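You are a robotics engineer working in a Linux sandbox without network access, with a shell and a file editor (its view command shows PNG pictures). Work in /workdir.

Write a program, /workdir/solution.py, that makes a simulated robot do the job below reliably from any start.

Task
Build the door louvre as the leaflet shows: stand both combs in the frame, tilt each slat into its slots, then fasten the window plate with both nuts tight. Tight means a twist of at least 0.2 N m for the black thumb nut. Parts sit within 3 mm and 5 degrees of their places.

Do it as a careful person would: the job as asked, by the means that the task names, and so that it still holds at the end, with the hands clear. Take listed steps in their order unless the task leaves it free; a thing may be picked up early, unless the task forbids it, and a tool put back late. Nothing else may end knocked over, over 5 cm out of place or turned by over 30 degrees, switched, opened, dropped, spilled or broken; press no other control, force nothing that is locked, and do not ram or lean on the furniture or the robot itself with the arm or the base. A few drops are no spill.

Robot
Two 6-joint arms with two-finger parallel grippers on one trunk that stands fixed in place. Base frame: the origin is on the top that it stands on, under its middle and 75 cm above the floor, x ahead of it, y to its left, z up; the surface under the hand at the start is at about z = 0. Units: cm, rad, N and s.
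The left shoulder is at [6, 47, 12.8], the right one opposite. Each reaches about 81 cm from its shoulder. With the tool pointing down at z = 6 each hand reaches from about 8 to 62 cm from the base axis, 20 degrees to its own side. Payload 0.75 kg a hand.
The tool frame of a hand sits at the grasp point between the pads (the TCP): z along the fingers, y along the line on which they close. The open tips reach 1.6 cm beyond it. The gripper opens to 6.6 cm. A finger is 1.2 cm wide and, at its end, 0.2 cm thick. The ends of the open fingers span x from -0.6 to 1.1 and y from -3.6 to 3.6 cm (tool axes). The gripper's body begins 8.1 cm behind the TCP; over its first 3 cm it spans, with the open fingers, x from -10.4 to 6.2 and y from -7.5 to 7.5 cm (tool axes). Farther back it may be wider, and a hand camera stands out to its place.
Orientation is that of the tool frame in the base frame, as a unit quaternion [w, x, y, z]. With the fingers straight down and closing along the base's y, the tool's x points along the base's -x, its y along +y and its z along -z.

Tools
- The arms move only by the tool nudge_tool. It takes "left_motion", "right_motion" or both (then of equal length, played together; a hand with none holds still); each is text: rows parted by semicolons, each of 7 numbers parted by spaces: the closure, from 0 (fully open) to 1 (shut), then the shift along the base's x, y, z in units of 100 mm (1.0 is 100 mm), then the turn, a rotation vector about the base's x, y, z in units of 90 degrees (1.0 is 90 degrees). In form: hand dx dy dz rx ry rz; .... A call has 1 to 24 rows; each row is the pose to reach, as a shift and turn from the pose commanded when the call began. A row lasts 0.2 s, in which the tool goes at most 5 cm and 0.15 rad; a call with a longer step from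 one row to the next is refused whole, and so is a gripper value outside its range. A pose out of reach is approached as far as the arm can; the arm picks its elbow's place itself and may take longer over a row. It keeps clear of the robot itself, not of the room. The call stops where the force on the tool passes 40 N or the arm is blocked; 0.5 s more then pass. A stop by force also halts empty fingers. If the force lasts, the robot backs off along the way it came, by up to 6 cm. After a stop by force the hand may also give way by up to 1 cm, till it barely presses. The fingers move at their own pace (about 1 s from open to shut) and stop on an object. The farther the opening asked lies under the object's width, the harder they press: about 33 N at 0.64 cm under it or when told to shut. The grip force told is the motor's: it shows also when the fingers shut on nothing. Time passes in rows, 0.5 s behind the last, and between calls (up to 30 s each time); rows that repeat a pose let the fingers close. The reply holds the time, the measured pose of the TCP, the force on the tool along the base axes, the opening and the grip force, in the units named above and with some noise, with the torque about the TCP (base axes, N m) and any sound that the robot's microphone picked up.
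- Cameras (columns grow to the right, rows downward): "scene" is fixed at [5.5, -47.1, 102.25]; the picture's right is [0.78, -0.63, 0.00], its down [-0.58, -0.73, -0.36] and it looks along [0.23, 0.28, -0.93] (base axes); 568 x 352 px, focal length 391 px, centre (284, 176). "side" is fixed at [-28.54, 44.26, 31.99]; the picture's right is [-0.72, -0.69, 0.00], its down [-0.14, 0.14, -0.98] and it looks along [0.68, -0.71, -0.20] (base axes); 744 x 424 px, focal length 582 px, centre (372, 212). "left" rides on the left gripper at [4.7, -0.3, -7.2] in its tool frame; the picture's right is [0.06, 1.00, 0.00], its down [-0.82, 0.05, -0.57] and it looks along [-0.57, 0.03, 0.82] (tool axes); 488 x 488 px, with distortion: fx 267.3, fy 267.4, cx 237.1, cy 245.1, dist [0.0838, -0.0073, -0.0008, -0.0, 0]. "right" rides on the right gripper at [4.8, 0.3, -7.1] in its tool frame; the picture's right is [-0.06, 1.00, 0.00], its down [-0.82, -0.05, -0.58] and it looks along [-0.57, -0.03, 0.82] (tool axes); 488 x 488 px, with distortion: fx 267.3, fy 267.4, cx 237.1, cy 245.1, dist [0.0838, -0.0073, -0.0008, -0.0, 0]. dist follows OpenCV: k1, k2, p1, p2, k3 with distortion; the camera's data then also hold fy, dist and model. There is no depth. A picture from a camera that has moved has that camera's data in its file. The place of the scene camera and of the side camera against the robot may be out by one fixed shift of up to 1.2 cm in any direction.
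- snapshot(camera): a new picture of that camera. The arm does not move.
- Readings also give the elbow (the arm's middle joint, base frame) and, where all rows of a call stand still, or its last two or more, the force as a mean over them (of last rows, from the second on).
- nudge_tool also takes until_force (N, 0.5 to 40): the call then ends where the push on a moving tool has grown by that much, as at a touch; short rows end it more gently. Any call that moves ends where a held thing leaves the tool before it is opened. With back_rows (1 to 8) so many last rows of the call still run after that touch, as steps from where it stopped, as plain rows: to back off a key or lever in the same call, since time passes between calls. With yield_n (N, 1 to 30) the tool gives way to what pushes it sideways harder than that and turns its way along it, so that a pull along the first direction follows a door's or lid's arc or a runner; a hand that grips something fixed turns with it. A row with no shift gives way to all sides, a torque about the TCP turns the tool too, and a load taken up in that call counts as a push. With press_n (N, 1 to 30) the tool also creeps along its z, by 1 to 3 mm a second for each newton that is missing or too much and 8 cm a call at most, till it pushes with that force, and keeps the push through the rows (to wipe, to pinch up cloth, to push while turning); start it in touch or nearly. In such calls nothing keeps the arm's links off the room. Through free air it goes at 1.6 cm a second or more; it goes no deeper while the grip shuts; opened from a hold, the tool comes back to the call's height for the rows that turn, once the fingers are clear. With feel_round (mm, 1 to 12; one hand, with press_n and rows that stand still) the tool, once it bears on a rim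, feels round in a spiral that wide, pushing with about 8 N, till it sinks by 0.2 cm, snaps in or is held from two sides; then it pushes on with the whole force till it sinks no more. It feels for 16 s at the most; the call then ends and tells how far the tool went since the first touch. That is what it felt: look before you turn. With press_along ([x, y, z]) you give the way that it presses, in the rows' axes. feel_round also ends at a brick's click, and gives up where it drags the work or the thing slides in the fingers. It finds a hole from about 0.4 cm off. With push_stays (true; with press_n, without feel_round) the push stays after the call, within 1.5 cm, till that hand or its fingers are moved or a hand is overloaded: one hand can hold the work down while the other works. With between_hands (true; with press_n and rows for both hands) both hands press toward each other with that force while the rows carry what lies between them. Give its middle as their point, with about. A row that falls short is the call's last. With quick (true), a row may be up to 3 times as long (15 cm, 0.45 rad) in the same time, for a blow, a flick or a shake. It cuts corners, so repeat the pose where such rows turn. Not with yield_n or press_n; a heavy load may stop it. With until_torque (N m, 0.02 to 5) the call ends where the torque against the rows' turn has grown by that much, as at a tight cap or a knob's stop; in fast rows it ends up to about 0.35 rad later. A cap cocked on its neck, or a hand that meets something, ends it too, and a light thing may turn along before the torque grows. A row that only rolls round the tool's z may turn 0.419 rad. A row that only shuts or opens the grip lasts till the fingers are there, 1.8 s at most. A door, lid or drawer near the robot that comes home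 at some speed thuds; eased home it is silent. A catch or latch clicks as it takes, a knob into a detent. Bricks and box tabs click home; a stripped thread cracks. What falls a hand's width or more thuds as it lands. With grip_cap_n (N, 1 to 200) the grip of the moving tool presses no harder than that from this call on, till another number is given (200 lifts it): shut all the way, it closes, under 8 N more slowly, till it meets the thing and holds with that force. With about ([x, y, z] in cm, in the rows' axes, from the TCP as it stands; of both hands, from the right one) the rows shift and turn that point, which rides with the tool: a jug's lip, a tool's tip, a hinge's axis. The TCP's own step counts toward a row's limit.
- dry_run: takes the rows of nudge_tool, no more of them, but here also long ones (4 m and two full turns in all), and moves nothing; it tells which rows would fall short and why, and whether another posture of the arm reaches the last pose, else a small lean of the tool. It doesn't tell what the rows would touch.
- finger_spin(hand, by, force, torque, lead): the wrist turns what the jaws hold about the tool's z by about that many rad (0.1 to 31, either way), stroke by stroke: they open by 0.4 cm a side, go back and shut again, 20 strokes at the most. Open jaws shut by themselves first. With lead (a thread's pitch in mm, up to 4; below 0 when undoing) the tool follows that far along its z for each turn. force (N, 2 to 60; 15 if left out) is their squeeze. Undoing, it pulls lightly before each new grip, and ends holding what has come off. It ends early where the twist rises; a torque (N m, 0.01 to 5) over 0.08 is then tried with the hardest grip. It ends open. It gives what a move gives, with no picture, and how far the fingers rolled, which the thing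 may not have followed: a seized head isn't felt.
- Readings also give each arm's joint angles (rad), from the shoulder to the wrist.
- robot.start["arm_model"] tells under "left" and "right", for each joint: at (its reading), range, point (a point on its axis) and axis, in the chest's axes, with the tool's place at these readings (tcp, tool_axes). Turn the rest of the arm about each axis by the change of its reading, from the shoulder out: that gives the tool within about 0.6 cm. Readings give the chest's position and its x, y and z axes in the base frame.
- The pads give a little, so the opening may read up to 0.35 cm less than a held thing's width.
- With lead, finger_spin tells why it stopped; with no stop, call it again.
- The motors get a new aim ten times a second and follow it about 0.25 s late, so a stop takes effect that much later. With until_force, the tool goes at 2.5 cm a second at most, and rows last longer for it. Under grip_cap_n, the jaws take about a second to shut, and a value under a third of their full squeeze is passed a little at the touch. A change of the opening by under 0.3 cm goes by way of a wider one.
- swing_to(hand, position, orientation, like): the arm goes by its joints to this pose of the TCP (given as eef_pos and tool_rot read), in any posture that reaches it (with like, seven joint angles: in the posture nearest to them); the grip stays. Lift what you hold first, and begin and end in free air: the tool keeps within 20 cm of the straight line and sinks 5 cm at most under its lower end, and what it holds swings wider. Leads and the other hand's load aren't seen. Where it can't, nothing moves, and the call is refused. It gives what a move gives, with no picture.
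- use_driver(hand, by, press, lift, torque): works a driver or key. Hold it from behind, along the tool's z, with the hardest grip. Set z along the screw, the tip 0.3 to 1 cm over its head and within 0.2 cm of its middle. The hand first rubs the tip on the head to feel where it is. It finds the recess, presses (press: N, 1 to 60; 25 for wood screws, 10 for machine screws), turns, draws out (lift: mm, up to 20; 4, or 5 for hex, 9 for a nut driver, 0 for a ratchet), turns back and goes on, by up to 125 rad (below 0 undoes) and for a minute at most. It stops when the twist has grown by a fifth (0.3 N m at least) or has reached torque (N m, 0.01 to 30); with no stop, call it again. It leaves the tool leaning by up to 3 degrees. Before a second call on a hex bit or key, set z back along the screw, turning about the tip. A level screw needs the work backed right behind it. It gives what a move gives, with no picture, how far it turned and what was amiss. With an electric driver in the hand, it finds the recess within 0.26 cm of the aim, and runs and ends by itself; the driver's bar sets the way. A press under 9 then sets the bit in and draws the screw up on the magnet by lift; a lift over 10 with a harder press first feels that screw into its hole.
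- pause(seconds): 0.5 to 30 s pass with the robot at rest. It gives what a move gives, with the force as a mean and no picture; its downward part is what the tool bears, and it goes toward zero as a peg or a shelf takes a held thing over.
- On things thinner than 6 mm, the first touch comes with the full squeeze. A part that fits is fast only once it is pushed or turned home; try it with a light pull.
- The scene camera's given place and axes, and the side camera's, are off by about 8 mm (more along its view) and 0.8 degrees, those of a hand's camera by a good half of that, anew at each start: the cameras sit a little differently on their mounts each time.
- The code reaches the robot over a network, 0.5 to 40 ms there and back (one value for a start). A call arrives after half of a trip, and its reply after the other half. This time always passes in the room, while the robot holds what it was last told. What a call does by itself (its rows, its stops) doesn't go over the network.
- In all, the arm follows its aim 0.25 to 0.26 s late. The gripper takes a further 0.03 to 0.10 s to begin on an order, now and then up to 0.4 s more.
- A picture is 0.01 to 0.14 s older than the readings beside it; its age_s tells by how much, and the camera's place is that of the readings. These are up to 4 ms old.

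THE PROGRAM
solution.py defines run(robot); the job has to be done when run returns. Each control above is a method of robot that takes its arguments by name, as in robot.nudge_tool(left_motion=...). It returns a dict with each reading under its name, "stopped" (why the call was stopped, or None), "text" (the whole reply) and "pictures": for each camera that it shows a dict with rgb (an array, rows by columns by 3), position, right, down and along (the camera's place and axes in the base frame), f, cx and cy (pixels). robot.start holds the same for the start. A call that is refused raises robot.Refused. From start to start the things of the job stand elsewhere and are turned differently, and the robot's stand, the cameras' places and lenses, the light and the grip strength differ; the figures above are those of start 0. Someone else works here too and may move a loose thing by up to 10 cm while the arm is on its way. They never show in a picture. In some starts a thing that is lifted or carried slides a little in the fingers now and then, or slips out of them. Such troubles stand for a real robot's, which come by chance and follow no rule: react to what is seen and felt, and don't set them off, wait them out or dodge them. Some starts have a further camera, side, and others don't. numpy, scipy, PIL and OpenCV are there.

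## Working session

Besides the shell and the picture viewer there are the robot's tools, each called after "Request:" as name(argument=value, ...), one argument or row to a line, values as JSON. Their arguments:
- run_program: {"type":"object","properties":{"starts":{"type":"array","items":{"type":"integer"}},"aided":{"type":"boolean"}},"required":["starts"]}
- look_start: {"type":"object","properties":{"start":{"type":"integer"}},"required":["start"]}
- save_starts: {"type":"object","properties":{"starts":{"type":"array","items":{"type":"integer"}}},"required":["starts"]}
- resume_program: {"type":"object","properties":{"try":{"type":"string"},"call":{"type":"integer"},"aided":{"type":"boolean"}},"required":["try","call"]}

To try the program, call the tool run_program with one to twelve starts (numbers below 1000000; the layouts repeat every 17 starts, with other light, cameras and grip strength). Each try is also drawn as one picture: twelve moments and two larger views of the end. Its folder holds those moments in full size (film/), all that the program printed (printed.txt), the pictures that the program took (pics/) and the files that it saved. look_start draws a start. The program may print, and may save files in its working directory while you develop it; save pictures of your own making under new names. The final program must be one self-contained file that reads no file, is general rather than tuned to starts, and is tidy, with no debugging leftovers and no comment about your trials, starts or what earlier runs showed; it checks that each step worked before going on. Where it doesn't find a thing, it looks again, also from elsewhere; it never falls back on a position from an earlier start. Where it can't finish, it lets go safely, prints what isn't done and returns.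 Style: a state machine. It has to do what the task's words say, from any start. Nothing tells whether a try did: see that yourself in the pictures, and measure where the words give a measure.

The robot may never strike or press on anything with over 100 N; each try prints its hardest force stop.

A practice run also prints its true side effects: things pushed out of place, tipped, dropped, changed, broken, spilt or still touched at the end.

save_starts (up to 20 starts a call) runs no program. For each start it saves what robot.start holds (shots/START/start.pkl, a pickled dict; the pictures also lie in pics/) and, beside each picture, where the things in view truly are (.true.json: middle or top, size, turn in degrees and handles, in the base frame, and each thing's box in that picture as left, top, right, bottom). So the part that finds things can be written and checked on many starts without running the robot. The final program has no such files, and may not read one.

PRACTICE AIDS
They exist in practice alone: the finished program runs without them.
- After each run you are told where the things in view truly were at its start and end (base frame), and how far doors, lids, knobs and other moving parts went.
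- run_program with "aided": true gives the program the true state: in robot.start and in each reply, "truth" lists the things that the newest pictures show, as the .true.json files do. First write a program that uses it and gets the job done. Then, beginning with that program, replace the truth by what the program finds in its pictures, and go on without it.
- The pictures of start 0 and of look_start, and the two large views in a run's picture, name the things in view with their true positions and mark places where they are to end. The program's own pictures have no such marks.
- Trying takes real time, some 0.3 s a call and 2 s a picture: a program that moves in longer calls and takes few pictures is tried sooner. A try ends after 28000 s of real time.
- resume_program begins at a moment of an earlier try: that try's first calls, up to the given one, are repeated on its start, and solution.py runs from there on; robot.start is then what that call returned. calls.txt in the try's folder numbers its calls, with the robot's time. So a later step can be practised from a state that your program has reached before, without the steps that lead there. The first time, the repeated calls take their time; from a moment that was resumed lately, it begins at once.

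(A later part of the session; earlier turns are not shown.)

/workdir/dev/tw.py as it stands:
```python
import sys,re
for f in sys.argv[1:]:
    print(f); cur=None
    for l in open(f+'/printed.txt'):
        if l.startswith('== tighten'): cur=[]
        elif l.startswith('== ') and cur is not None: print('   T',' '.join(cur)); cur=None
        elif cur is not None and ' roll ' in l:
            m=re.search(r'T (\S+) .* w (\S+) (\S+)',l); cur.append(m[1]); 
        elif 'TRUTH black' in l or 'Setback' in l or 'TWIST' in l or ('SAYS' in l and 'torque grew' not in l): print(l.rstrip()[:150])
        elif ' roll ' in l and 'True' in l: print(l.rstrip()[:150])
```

Request:
run_program(
  starts=[30,22,25,24],
  aided=true,
)

```text
start 30: the program ran to its end; ended at 710 s after 453 calls; force stops 0; side effects: none; picture: runs/020_start30/film.png
truly, at the start (base frame, cm): comb plate middle [25.0, -24.5, 2.9], turned -90.0 degrees; comb plate middle [36.2, -59.0, 2.9], turned 0.0 degrees; louvre slat middle [43.6, -6.5, 2.8], turned -90.0 degrees; louvre slat middle [29.8, -6.5, 2.8], turned -90.0 degrees; louvre slat middle [43.6, -0.3, 2.8], turned -90.0 degrees; louvre slat middle [29.8, -0.3, 2.8], turned -90.0 degrees; louvre slat middle [43.6, 5.9, 2.8], turned -90.0 degrees; louvre slat middle [29.8, 5.9, 2.8], turned -90.0 degrees; louvre slat middle [43.6, 12.1, 2.8], turned -90.0 degrees; louvre slat middle [29.8, 12.1, 2.8], turned -90.0 degrees; louvre slat middle [31.2, -24.5, 2.8], turned 0.0 degrees; small window plate middle [36.2, -47.3, 2.8], turned 0.0 degrees; black thumb nut middle [20.7, -4.4, 1.2], turned -68.0 degrees; black thumb nut middle [20.6, -9.7, 1.0], turned 57.0 degrees; louvre frame middle [42.4, -24.5,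 4.3], turned -90.0 degrees; green kitting board middle [36.2, -24.5, 1.4], turned -90.0 degrees
truly, at the end (base frame, cm): comb plate middle [47.1, -24.5, 3.8], turned -90.0 degrees; comb plate middle [37.6, -24.5, 3.8], turned -90.0 degrees; louvre slat middle [42.3, -16.3, 4.4], turned -90.0 degrees; louvre slat middle [42.4, -20.6, 4.4], turned -90.0 degrees; louvre slat middle [42.4, -22.7, 4.4], turned -90.0 degrees; louvre slat middle [42.4, -24.9, 4.4], turned 90.0 degrees; louvre slat middle [42.4, -27.0, 4.4], turned -90.0 degrees; louvre slat middle [42.4, -29.2, 4.4], turned 90.0 degrees; louvre slat middle [42.4, -31.3, 4.4], turned -90.0 degrees; louvre slat middle [42.4, -33.5, 4.4], turned 90.0 degrees; louvre slat middle [42.4, -18.4, 4.4], turned -90.0 degrees; small window plate middle [42.4, -24.5, 6.1], turned 90.0 degrees; black thumb nut middle [42.3, -12.7, 6.9], turned -167.0 degrees; black thumb nut middle [42.3, -36.3, 6.9], turned 53.0 degrees; green kitting board middle [36.2, -24.5, 1.4], turned -90.0 degrees; louvre frame middle [42.3, -24.5, 4.3], turned -90.0 degrees
-0.01 -0.03 -0.1  -0.15  0.    0.  ]
== tighten call 436 t 693 real 1323 steps left 1
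 437 695.4 move  r [ 0.07  0.08  0.04  0.06 -0.08  0.1 ] F [1.  0.9 0.3] w 3.8
 438 696.5 grip  r [-0.06 -0.12 -0.08 -0.11  0.11 -0.  ] F [-0.2  0.7  4.8] w 2.44
 439 697.2 roll  [-0.   -0.01  0.  ] q6 0.285 F [-1.5 -0.2  4.5] T 0.09 [-0.09, -0.01, 0.13] w 2.44 24.0 False
 440 698.0 roll  [-0.   -0.01  0.  ] q6 0.334 F [-1.4 -0.2  5.3] T 0.18 [-0.04, -0.02, 0.22] w 2.44 23.5 False
 441 698.7 roll  [-0.   -0.01  0.  ] q6 0.382 F [-0.4 -1.2  4.4] T 0.13 [-0.07, -0.01, 0.17] w 2.44 23.9 False
 442 699.4 roll  [-0.   -0.01 -0.01] q6 0.433 F [-1.1 -0.8  4.7] T 0.20 [-0.02, -0.01, 0.24] w 2.44 23.6 False
 443 700.1 roll  [-0.   -0.01  0.  ] q6 0.479 F [-0.7 -0.8  4.5] T 0.23 [0.06, -0.03, 0.27] w 2.44 24.0 False
 444 700.8 roll  [ 0.01 -0.02  0.  ] q6 0.530 F [-0.5 -0.9  4. ] T 0.31 [0.02, 0.03, 0.35] w 2.44 24.1 False
 445 701.5 roll  [-0.   -0.02 -0.  ] q6 0.578 F [-0.5 -0.9  3.4] T 0.26 [0.0, 0.01, 0.3] w 2.44 24.0 False
 446 702.2 roll  [-0.   -0.01  0.  ] q6 0.629 F [ 0.  -0.8  3.9] T 0.26 [0.0, 0.0, 0.3] w 2.44 24.3 False
 447 703.0 roll  [ 0.01 -0.01 -0.  ] q6 0.679 F [-0.7 -1.7  3.6] T 0.33 [-0.02, -0.01, 0.37] w 2.44 23.9 False
 448 703.7 roll  [-0.   -0.01 -0.01] q6 0.729 F [-0.6 -1.6  2.9] T 0.35 [0.01, 0.0, 0.39] w 2.44 23.6 False
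 449 704.6 grip  r [-0.02  0.07 -0.03  0.23  0.06 -1.05] F [-0.2  0.2  1.4] w 3.76
 450 705.9 push  r [-0.02 -0.04  0.04 -0.09 -0.09 -0.36] F [-0.2 -0.6 -1.5] w 3.76
== check call 450 t 706 real 1358 steps left 1
 451 707.5 move  r [-0.03  0.04 -0.02  0.19  0.18  0.21] F [ 2.2  1.5 -0.2] w 6.56
 451 707.5 move  l [-0.01  0.02  0.12 -0.2  -0.32 -0.08] F [ 1.  -1.9  0.4] w 6.6
 452       look  r 0.88 460 [ 0.04  0.1  -0.04  0.29  0.02 -0.13]
           frame           [-0.06  0.05  0.   -0.01  0.    0.16] tot [-0.1   0.    0.08 -0.01  0.13  0.02]
           meas    0.80 53 [-0.   -0.04 -0.1  -0.12  0.02 -0.  ]
           meas    0.80 53 [-0.03 -0.04 -0.74 -0.11  0.07 -0.  ]
   TRUTH black thumb nut [-0.1  0.  -0.3] 53.0 0   seen [-0.   -0.04 -0.1  -0.12  0.03  0.  ]
== done call 452 t 708 real 1360 steps left 1
== choose call 452 t 708 real 1360 steps left 0
== finish call 452 t 708 real 1360 steps left 0
 453 709.6 move  l [ 0.11 -0.05  0.15 -0.36 -0.68 -0.16] F [ 2.2 -1.6  0.6] w 6.6
 453 709.6 move  r [-0.03  0.03  0.07 -0.16 -0.05  0.08] F [2.3 0.5 0.9] w 6.56
The louvre is built and both nuts are tight.
END 453 709.6 1362.7489883899689

start 22: the program ran to its end; ended at 765 s after 478 calls; force stops 0; side effects: none; picture: runs/020_start22/film.png
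truly, at the start (base frame, cm): comb plate middle [25.0, -24.5, 2.9], turned -90.0 degrees; comb plate middle [36.2, -59.0, 2.9], turned 0.0 degrees; louvre slat middle [43.6, -6.5, 2.8], turned -90.0 degrees; louvre slat middle [29.8, -6.5, 2.8], turned -90.0 degrees; louvre slat middle [43.6, -0.3, 2.8], turned -90.0 degrees; louvre slat middle [29.8, -0.3, 2.8], turned -90.0 degrees; louvre slat middle [43.6, 5.9, 2.8], turned -90.0 degrees; louvre slat middle [29.8, 5.9, 2.8], turned -90.0 degrees; louvre slat middle [43.6, 12.1, 2.8], turned -90.0 degrees; louvre slat middle [29.8, 12.1, 2.8], turned -90.0 degrees; louvre slat middle [31.2, -24.5, 2.8], turned 0.0 degrees; small window plate middle [36.2, -47.3, 2.8], turned 0.0 degrees; black thumb nut middle [17.0, -23.6, 0.8], turned -37.0 degrees; black thumb nut middle [16.9, -34.7, 0.8], turned 91.0 degrees; green kitting board middle [36.2, -24.5, 1.4], turned -90.0 degrees; louvre frame middle [42.4, -24.5, 4.3], turned -90.0 degrees
truly, at the end (base frame, cm): comb plate middle [47.1, -24.5, 3.8], turned -90.0 degrees; comb plate middle [37.6, -24.5, 3.8], turned -90.0 degrees; louvre slat middle [42.3, -16.2, 4.4], turned -90.0 degrees; louvre slat middle [42.3, -20.5, 4.4], turned -90.0 degrees; louvre slat middle [42.2, -22.7, 4.4], turned -90.0 degrees; louvre slat middle [42.4, -24.8, 4.4], turned 90.0 degrees; louvre slat middle [42.3, -27.0, 4.4], turned -90.0 degrees; louvre slat middle [42.4, -29.1, 4.4], turned 90.0 degrees; louvre slat middle [42.4, -31.3, 4.4], turned -90.0 degrees; louvre slat middle [42.3, -33.4, 4.4], turned 90.0 degrees; louvre slat middle [42.4, -18.4, 4.4], turned 90.0 degrees; small window plate middle [42.4, -24.6, 6.1], turned 90.0 degrees; black thumb nut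 middle [42.3, -12.7, 6.9], turned -78.0 degrees; black thumb nut middle [42.3, -36.3, 6.9], turned 20.0 degrees; green kitting board middle [36.2, -24.5, 1.4], turned -90.0 degrees; louvre frame middle [42.3, -24.5, 4.3], turned -90.0 degrees
9 steps left 1
 461 748.8 move  r [-0.08 -0.09  0.09 -0.09  0.16  0.43] F [0.6 1.  0.8] w 3.8
 462 749.9 move  r [-0.   -0.1   0.09 -0.21 -0.19 -0.14] F [0.3 0.3 1.4] w 3.8
 463 751.1 grip  r [ 0.01  0.07 -0.06  0.12  0.    0.  ] F [ 0.5 -0.4  4. ] w 2.48
 464 751.8 roll  [ 0.01 -0.01  0.  ] q6 0.348 F [-0.5  0.   3.7] T 0.32 [0.03, 0.09, 0.36] w 2.48 29.9 False
 465 752.6 roll  [ 0.03 -0.01 -0.01] q6 0.402 F [ 1.7 -1.   5.3] T 0.27 [0.04, 0.08, 0.31] w 2.48 29.7 False
 466 753.3 roll  [-0.   -0.01 -0.01] q6 0.440 F [ 1.8 -1.6  4.5] T 0.30 [-0.02, 0.05, 0.34] w 2.49 30.2 False
 467 754.1 roll  [ 0.   -0.01 -0.01] q6 0.500 F [ 1.4 -1.2  4. ] T 0.21 [0.0, 0.04, 0.25] w 2.49 30.0 False
 468 754.8 roll  [-0.03  0.   -0.01] q6 0.546 F [ 0.4 -1.   4.5] T 0.21 [-0.04, 0.04, 0.25] w 2.48 30.0 False
 469 755.8 roll  [ 0.   -0.01 -0.01] q6 0.603 F [ 1.6 -0.2  4.5] T 0.17 [0.01, 0.11, 0.21] w 2.48 29.6 False
 470 756.5 roll  [ 0.   -0.01 -0.01] q6 0.653 F [ 0.6 -2.1  4.3] T 0.07 [0.02, 0.0, 0.11] w 2.45 29.9 False
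 471 757.3 roll  [ 0.   -0.01 -0.01] q6 0.698 F [ 0.3 -1.4  4.3] T 0.21 [0.01, 0.0, 0.25] w 2.44 29.7 False
 472 758.0 roll  [-0.01 -0.01 -0.01] q6 0.745 F [-0.3 -2.4  3.5] T 0.27 [0.02, 0.0, 0.31] w 2.43 30.0 False
 473 758.8 roll  [-0.   -0.01  0.  ] q6 0.788 F [-0.9 -2.1  3.6] T 0.40 [0.02, 0.0, 0.44] w 2.44 29.8 False
 474 759.7 grip  r [ 0.02  0.01 -0.02 -0.01 -0.02 -1.2 ] F [-0.5  0.8  0.8] w 3.74
 475 761.1 push  r [ 0.02  0.03 -0.    0.06 -0.08 -0.25] F [ 0.5 -0.2 -1.9] w 3.74
== check call 475 t 761 real 1401 steps left 1
 476 762.7 move  r [ 0.04 -0.08  0.01 -0.24 -0.   -0.08] F [2.2 1.1 0.3] w 6.6
 476 762.7 move  l [-0.1   0.04  0.15 -0.08 -0.17 -0.14] F [ 0.3 -0.4 -0.6] w 6.59
 477       look  r 0.90 444 [-0.    0.17  0.02  0.31  0.   -0.01]
           frame           [ 0.04  0.    0.02 -0.    0.01  0.  ] tot [-0.03 -0.05  0.04  0.01  0.11 -0.04]
           meas    0.73 49 [-0.01  0.02 -0.05 -0.08  0.01  0.  ]
           meas    0.73 49 [-0.03  0.02 -0.7  -0.05  0.05  0.  ]
   TRUTH black thumb nut [-0.1  0.  -0.3] 20.0 0   seen [-0.01  0.02 -0.05 -0.08  0.01  0.  ]
== done call 477 t 763 real 1405 steps left 1
== choose call 477 t 763 real 1405 steps left 0
== finish call 477 t 763 real 1405 steps left 0
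 478 765.0 move  l [ 0.18 -0.07  0.   -0.26 -0.48  0.06] F [ 1.9 -1.8  1.2] w 6.59
 478 765.0 move  r [ 0.    0.02 -0.13 -0.03  0.07  0.25] F [ 2.  -0.1  0.6] w 6.6
The louvre is built and both nuts are tight.
END 478 765.0 1407.3189470767975

start 25: the program ran to its end; ended at 831 s after 513 calls; force stops 0; side effects: none; picture: runs/020_start25/film.png
truly, at the start (base frame, cm): comb plate middle [25.0, -24.5, 2.9], turned -90.0 degrees; comb plate middle [36.2, -59.0, 2.9], turned 0.0 degrees; louvre slat middle [43.6, -6.5, 2.8], turned -90.0 degrees; louvre slat middle [29.8, -6.5, 2.8], turned -90.0 degrees; louvre slat middle [43.6, -0.3, 2.8], turned -90.0 degrees; louvre slat middle [29.8, -0.3, 2.8], turned -90.0 degrees; louvre slat middle [43.6, 5.9, 2.8], turned -90.0 degrees; louvre slat middle [29.8, 5.9, 2.8], turned -90.0 degrees; louvre slat middle [43.6, 12.1, 2.8], turned -90.0 degrees; louvre slat middle [29.8, 12.1, 2.8], turned -90.0 degrees; louvre slat middle [31.2, -24.5, 2.8], turned 0.0 degrees; small window plate middle [36.2, -47.3, 2.8], turned 0.0 degrees; black thumb nut middle [20.2, 3.4, 1.3], turned -95.0 degrees; black thumb nut middle [17.9, -14.8, 0.8], turned -140.0 degrees; louvre frame middle [42.4, -24.5, 4.3], turned -90.0 degrees; green kitting board middle [36.2, -24.5, 1.4], turned -90.0 degrees
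truly, at the end (base frame, cm): comb plate middle [47.1, -24.6, 3.8], turned -90.0 degrees; comb plate middle [37.6, -24.5, 3.8], turned -90.0 degrees; louvre slat middle [42.4, -16.3, 4.4], turned -90.0 degrees; louvre slat middle [42.3, -20.6, 4.4], turned -90.0 degrees; louvre slat middle [42.3, -22.8, 4.4], turned -90.0 degrees; louvre slat middle [42.4, -24.9, 4.4], turned 90.0 degrees; louvre slat middle [42.4, -27.1, 4.4], turned -90.0 degrees; louvre slat middle [42.4, -29.2, 4.4], turned 90.0 degrees; louvre slat middle [42.4, -31.4, 4.4], turned 90.0 degrees; louvre slat middle [42.4, -33.5, 4.4], turned 90.0 degrees; louvre slat middle [42.4, -18.5, 4.4], turned 90.0 degrees; small window plate middle [42.4, -24.6, 6.1], turned 90.0 degrees; black thumb nut middle [42.3, -36.3, 6.9], turned -22.0 degrees; black thumb nut middle [42.3, -12.7, 6.9], turned -178.0 degrees; green kitting board middle [36.2, -24.5, 1.4], turned -90.0 degrees; louvre frame middle [42.3, -24.5, 4.3], turned -90.0 degrees
 -0.4] w 3.82
 499 815.3 push  r [ 0.36  0.07  0.81  0.23 -1.13  0.93] F [-1.   0.5 -1.8] w 3.82
== check call 499 t 815 real 1546 steps left 1
 501 819.2 move  r [-0.01 -0.04  0.07  0.07  0.03 -0.19] F [2.4 1.  0.4] w 6.6
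 501 819.2 move  l [-0.12  0.06  0.05 -0.04  0.07  0.01] F [ 0.9 -0.7 -0.7] w 6.58
 502       look  r 0.86 425 [ 0.07  0.03  0.03  0.42 -0.25  0.01]
           frame           [-0.08  0.    0.01  0.03 -0.02 -0.28] tot [-0.09 -0.1   0.09  0.05  0.16  0.  ]
           meas    0.77 51 [-0.01  0.03 -0.09 -0.08 -0.01 -0.  ]
           meas    0.62 41 [-0.03  0.02 -0.61 -0.02 -0.05  0.  ]
   TRUTH black thumb nut [-0.1  0.  -0.3] -20.0 0   seen [-0.01  0.03 -0.09 -0.08 -0.01  0.  ]
== tighten call 502 t 819 real 1551 steps left 1
 503 821.7 move  r [-0.02  0.03 -0.05  0.09  0.08  0.18] F [-0.5  0.3  1.7] w 3.8
 504 822.8 grip  r [-0.02  0.06 -0.03  0.23  0.01 -0.  ] F [-0.1  1.3  2.7] w 2.44
 505 823.5 roll  [ 0.01 -0.01 -0.01] q6 0.228 F [0.5 2.3 3.2] T 0.11 [0.01, 0.05, 0.15] w 2.44 33.6 False
 506 824.2 roll  [ 0.02 -0.01 -0.  ] q6 0.278 F [1.1 1.1 3.6] T 0.22 [0.02, 0.06, 0.26] w 2.43 33.1 False
 507 825.0 roll  [ 0.01  0.   -0.01] q6 0.321 F [0.7 0.9 3.1] T 0.33 [0.04, 0.08, 0.37] w 2.43 33.1 False
 508 825.7 roll  [-0.01 -0.01 -0.  ] q6 0.371 F [-1.  -0.6  3.2] T 0.39 [0.0, -0.06, 0.43] w 2.43 32.9 False
 509 826.6 grip  r [-0.03  0.01 -0.04  0.12  0.12 -0.8 ] F [-1.1 -0.7  1.5] w 3.83
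 510 828.1 push  r [ 0.11  0.03 -0.02 -0.07  0.02 -0.01] F [ 0.3  0.4 -1.1] w 3.83
== check call 510 t 828 real 1571 steps left 1
 511 829.3 move  r [-0.06  0.02 -0.06  0.07  0.03  0.03] F [3.1 0.1 0.3] w 6.6
 511 829.3 move  l [-0.08  0.02 -0.17  0.3   0.29  0.24] F [-1.2  2.3 -0.2] w 6.58
 512       look  r 0.89 441 [ 0.05  0.11  0.04  0.49 -0.11 -0.18]
           frame           [-0.07  0.01 -0.07 -0.07 -0.09  0.03] tot [-0.17 -0.09  0.01 -0.02  0.07  0.04]
           meas    0.85 56 [-0.    0.03 -0.01 -0.13  0.09  0.  ]
           meas    0.83 55 [-0.02  0.03 -0.64 -0.12  0.15  0.  ]
   TRUTH black thumb nut [-0.1  0.  -0.3] -22.0 0   seen [-0.    0.03 -0.01 -0.13  0.09  0.  ]
== done call 512 t 829 real 1574 steps left 1
== choose call 512 t 829 real 1574 steps left 0
== finish call 512 t 829 real 1574 steps left 0
 513 831.4 move  l [-0.04 -0.18  0.32 -0.17 -0.18  0.23] F [ 1.  -1.5  0.5] w 6.58
 513 831.4 move  r [ 0.09  0.11  0.22 -0.03 -0.09  0.02] F [2.4 0.3 0.5] w 6.6
The louvre is built and both nuts are tight.
END 513 831.4 1576.0841195583344

start 24: the program ran to its end; ended at 748 s after 468 calls; force stops 0; side effects: none; picture: runs/020_start24/film.png
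truly, at the start (base frame, cm): comb plate middle [25.0, -24.5, 2.9], turned -90.0 degrees; comb plate middle [36.2, -59.0, 2.9], turned 0.0 degrees; louvre slat middle [43.6, -6.5, 2.8], turned -90.0 degrees; louvre slat middle [29.8, -6.5, 2.8], turned -90.0 degrees; louvre slat middle [43.6, -0.3, 2.8], turned -90.0 degrees; louvre slat middle [29.8, -0.3, 2.8], turned -90.0 degrees; louvre slat middle [43.6, 5.9, 2.8], turned -90.0 degrees; louvre slat middle [29.8, 5.9, 2.8], turned -90.0 degrees; louvre slat middle [43.6, 12.1, 2.8], turned -90.0 degrees; louvre slat middle [29.8, 12.1, 2.8], turned -90.0 degrees; louvre slat middle [31.2, -24.5, 2.8], turned 0.0 degrees; small window plate middle [36.2, -47.3, 2.8], turned 0.0 degrees; black thumb nut middle [17.9, -9.2, 0.8], turned -99.0 degrees; black thumb nut middle [31.2, -34.5, 2.0], turned -90.0 degrees; louvre frame middle [42.4, -24.5, 4.3], turned -90.0 degrees; green kitting board middle [36.2, -24.5, 1.4], turned -90.0 degrees
truly, at the end (base frame, cm): comb plate middle [47.1, -24.5, 3.8], turned -90.0 degrees; comb plate middle [37.6, -24.5, 3.8], turned -90.0 degrees; louvre slat middle [42.4, -16.3, 4.4], turned -90.0 degrees; louvre slat middle [42.4, -20.6, 4.4], turned -90.0 degrees; louvre slat middle [42.4, -22.7, 4.4], turned -90.0 degrees; louvre slat middle [42.5, -24.9, 4.4], turned 90.0 degrees; louvre slat middle [42.4, -27.0, 4.4], turned -90.0 degrees; louvre slat middle [42.3, -29.2, 4.4], turned 90.0 degrees; louvre slat middle [42.3, -31.3, 4.4], turned -90.0 degrees; louvre slat middle [42.4, -33.5, 4.4], turned 90.0 degrees; louvre slat middle [42.4, -18.4, 4.4], turned 90.0 degrees; small window plate middle [42.4, -24.5, 6.1], turned 90.0 degrees; black thumb nut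 middle [42.3, -12.7, 6.9], turned -141.0 degrees; black thumb nut middle [42.3, -36.3, 6.9], turned -128.0 degrees; green kitting board middle [36.2, -24.5, 1.4], turned -90.0 degrees; louvre frame middle [42.3, -24.5, 4.3], turned -90.0 degrees
een [-0.01 -0.04 -0.14 -0.06  0.03  0.  ]
== tighten call 451 t 731 real 1372 steps left 1
 452 733.5 move  r [-0.06 -0.08 -0.03  0.04  0.06  0.36] F [-0.3  0.3  0.7] w 3.79
 453 734.7 grip  r [ 0.01  0.01 -0.03 -0.12 -0.01 -0.  ] F [-1.1  0.1  2.8] w 2.44
 454 735.4 roll  [-0.   -0.01 -0.  ] q6 0.239 F [1.1 0.  3.8] T 0.10 [-0.12, -0.07, 0.14] w 2.44 31.4 False
 455 736.4 roll  [ 0.   -0.01 -0.01] q6 0.294 F [-0.6  1.4  2.6] T 0.09 [0.07, -0.03, 0.13] w 2.44 30.7 False
 456 737.1 roll  [-0.   -0.01 -0.  ] q6 0.335 F [-0.8  0.1  3.8] T 0.16 [-0.04, -0.1, 0.2] w 2.44 31.4 False
 457 737.8 roll  [ 0.   -0.01  0.  ] q6 0.390 F [ 0.6 -1.6  5.1] T 0.18 [0.06, 0.04, 0.22] w 2.44 31.1 False
 458 738.6 roll  [ 0.   -0.01 -0.  ] q6 0.439 F [0.2 0.5 8.3] T 0.22 [-0.04, 0.15, 0.26] w 2.44 31.3 False
 459 739.3 roll  [-0.01 -0.01  0.  ] q6 0.492 F [-1.7 -0.7  3.1] T 0.21 [0.11, -0.11, 0.25] w 2.44 30.5 False
 460 740.1 roll  [-0. -0.  0.] q6 0.534 F [-0.3 -0.4  4.1] T 0.25 [-0.03, -0.09, 0.29] w 2.44 30.7 False
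 461 740.8 roll  [ 0.   -0.01  0.01] q6 0.583 F [-1.2 -1.4  5.4] T 0.34 [-0.05, 0.01, 0.38] w 2.44 31.3 False
 462 741.5 roll  [-0.   -0.02 -0.01] q6 0.631 F [-0.9 -1.   4.4] T 0.31 [-0.04, 0.03, 0.35] w 2.44 31.3 False
 463 742.3 roll  [ 0.01 -0.01 -0.  ] q6 0.676 F [-0.8 -0.6  3.7] T 0.39 [0.01, -0.05, 0.43] w 2.44 31.2 False
 464 743.2 grip  r [ 0.04  0.03 -0.1  -0.04 -0.13 -1.17] F [1.  0.8 1.3] w 3.74
 465 744.6 push  r [ 0.12 -0.01 -0.07  0.05 -0.06 -0.15] F [-0.5  0.3 -1.8] w 3.74
== check call 465 t 745 real 1409 steps left 1
 466 746.2 move  r [ 0.06  0.03  0.    0.12 -0.06 -0.28] F [3.  0.6 0.1] w 6.59
 466 746.2 move  l [-0.12 -0.04 -0.15  0.17  0.3   0.16] F [-1.2  2.1 -0.4] w 6.59
 467       look  r 0.89 478 [ 0.06  0.12 -0.04  0.29 -0.22  0.01]
           frame           [ 0.01 -0.01  0.   -0.01  0.   -0.05] tot [-0.01 -0.01  0.08 -0.06  0.13  0.05]
           meas    0.71 47 [-0.01 -0.04 -0.13 -0.13  0.05 -0.  ]
           meas    0.29 19 [ 0.01 -0.    0.03  0.03 -0.04  0.  ]
   TRUTH black thumb nut [-0.1  0.  -0.3] -128.0 0   seen [-0.01 -0.04 -0.13 -0.13  0.05  0.  ]
== done call 467 t 746 real 1412 steps left 1
== choose call 467 t 746 real 1412 steps left 0
== finish call 467 t 746 real 1412 steps left 0
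 468 748.4 move  l [ 0.11 -0.22  0.03 -0.38 -0.29  0.09] F [ 1.2 -1.9  0.7] w 6.59
 468 748.4 move  r [ 0.01  0.18  0.12 -0.05 -0.09  0.13] F [2.4 0.1 0.7] w 6.59
The louvre is built and both nuts are tight.
END 468 748.4 1414.5539865493774
```

```bash
cd /workdir; for s in 30 22 25 24; do echo "--- $s"; grep -n "Setback\|SAYS" runs/020_start$s/printed.txt | grep -v "torque grew" | cut -c1-200; grep "^== " runs/020_start$s/printed.txt | awk '{print $2}' | sort | uniq -c | awk '{printf "%s:%s ",$2,$1}'; echo; python3 dev/tw.py runs/020_start$s | grep " T " | grep -v roll; done
```

```text
--- 30
carry_on:14 check:18 choose:15 done:14 finish:1 gauge:11 hand_over:11 lay:1 locate:1 pick:14 relay:4 run_down:2 search:1 slide_home:11 slot:9 stand:2 survey:1 thread:2 tighten:2 
   T 0.07 0.06 0.07 0.10 0.15 0.14 0.19 0.21 0.20 0.26 0.29 0.29 0.37 0.27 0.27
   T 0.09 0.18 0.13 0.20 0.23 0.31 0.26 0.26 0.33 0.35
--- 22
69:Setback in stand: the comb caught on the frame
carry_on:15 check:18 choose:15 done:14 finish:1 gauge:12 hand_over:11 lay:1 locate:1 pick:14 recover:1 relay:4 run_down:2 search:2 show:1 slide_home:11 slot:9 stand:3 survey:1 thread:2 tighten:2 
   T 0.29 0.35 0.36
   T 0.32 0.27 0.30 0.21 0.21 0.17 0.07 0.21 0.27 0.40
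--- 25
178:Setback in gauge: the part sits askew in the pinch
261:Setback in gauge: the part sits askew in the pinch
285:Setback in gauge: the part sits askew in the pinch
580:  SAYS 300 nudge_tool stopped in row 19 (left hand): the held thing left the tool; the commanded pose is now the measured one | stopped= stopped in row 19 (left hand): the held thing left the tool
583:Setback in hand_over: a move was stopped
carry_on:16 check:18 choose:15 done:14 finish:1 gauge:14 hand_over:15 lay:1 locate:1 pick:16 recover:1 relay:7 run_down:2 search:4 set_down:1 slide_home:11 slot:9 stand:2 survey:1 thread:2 tighten:2 
   T 0.21 0.25 0.24 0.30 0.35 0.40
   T 0.11 0.22 0.33 0.39
--- 24
134:Setback in stand: the comb caught on the frame
carry_on:15 check:18 choose:15 done:14 finish:1 gauge:12 hand_over:11 lay:1 locate:1 pick:14 recover:1 relay:4 run_down:2 search:2 show:1 slide_home:11 slot:9 stand:3 survey:1 thread:2 tighten:2 
   T 0.23 0.24 0.29 0.37
   T 0.10 0.09 0.16 0.18 0.22 0.21 0.25 0.34 0.31 0.39
```

View /workdir/runs/020_start25/film.png

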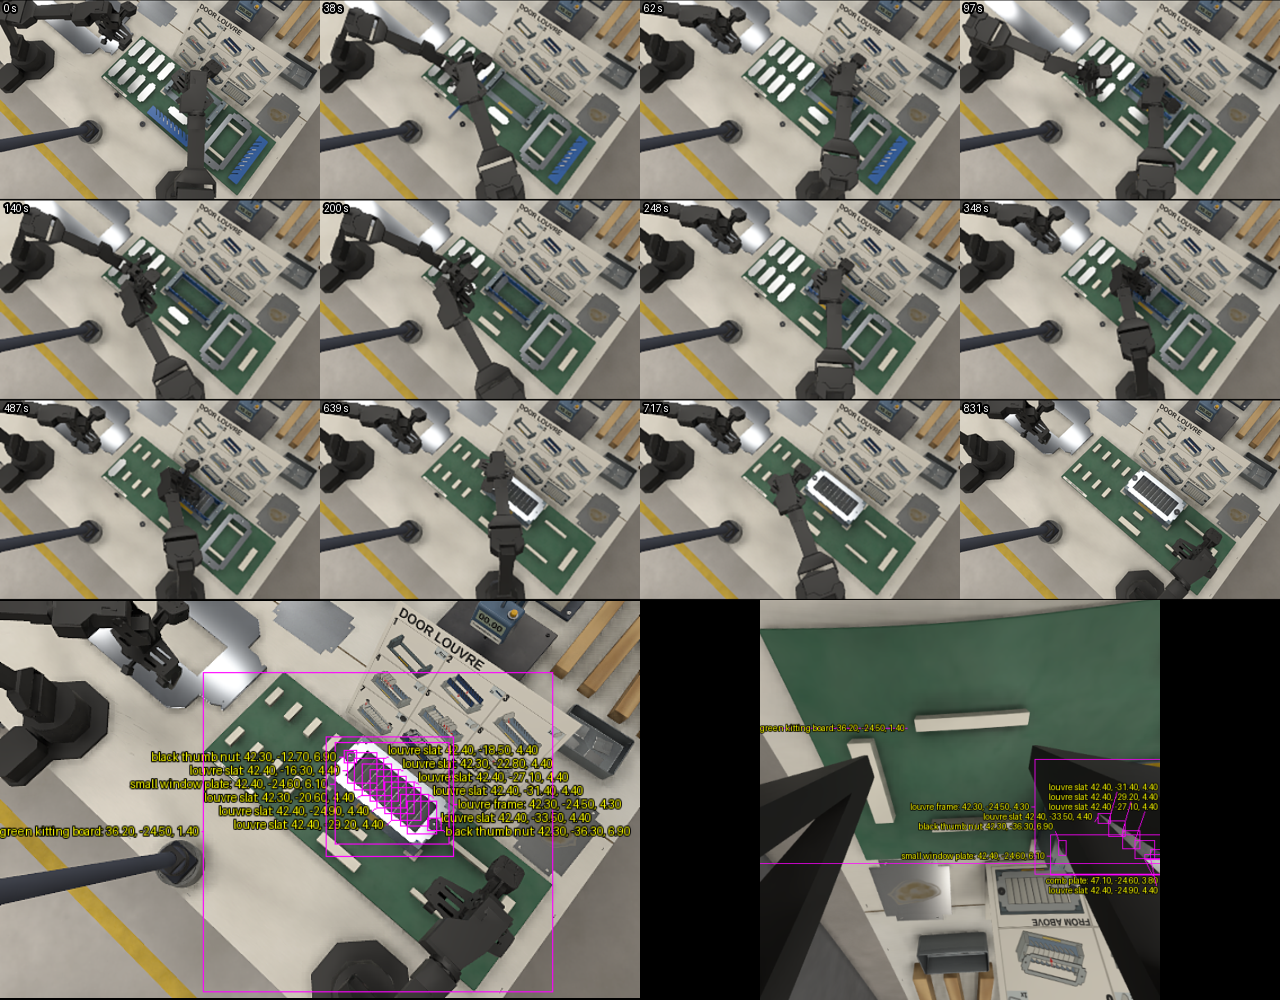

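```bash
cd /workdir; ls; ls src dev runs | head -150; wc -l src/*.py
```

```text
dev
overview.txt
pics
runs
shots
solution.py
src
start0
v
dev:
ba.py
base0.py
build.py
c1.py
c2.py
c3.py
c4.py
c5.py
c6.py
c7.py
cam0.py
dbg.py
e1.py
e2.py
e3.py
e4.py
e5.py
e6.py
e7.py
ed.py
f1.py
f2.py
f3.py
f4.py
f5.py
fake.py
g1.py
g2.py
g3.py
g4.py
g5.py
kin0.py
lib.py
m1.py
m2.py
m3.py
m4.py
mont.py
n1.py
n2.py
n3.py
n4.py
n5.py
n6.py
n7.py
n8.py
p1.py
par.sh
q1.py
q2.py
r1.py
r2.py
s1.py
s2.py
t1.py
t2.py
tw.py
up.py

runs:
002_start2
003_start0
004_start0
005_start14
005_start8
006_start0
007_start1
007_start4
007_start9
008_start0
008_start3
009_start0
010_start0
011_start3
012_start0
012_start13
013_start1
013_start12
013_start13
013_start8
014_start2
015_start1
015_start12
015_start13
015_start8
016_start19
016_start29
017_start19
017_start29
018_start20
018_start21
019_start30
019_start31
019_start32
019_start33
019_start34
019_start35
019_start36
019_start37
019_start38
019_start39
019_start40
019_start41
020_start22
020_start24
020_start25
020_start30

src:
00_head.py
10_shapes.py
12_kit.py
20_vision.py
30_arm.py
40_bench.py
45_search.py
50_grips.py
60_job.py
  118 src/00_head.py
  102 src/10_shapes.py
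  167 src/12_kit.py
  215 src/20_vision.py
  418 src/30_arm.py
  139 src/40_bench.py
  127 src/45_search.py
   65 src/50_grips.py
  610 src/60_job.py
 1961 total
```

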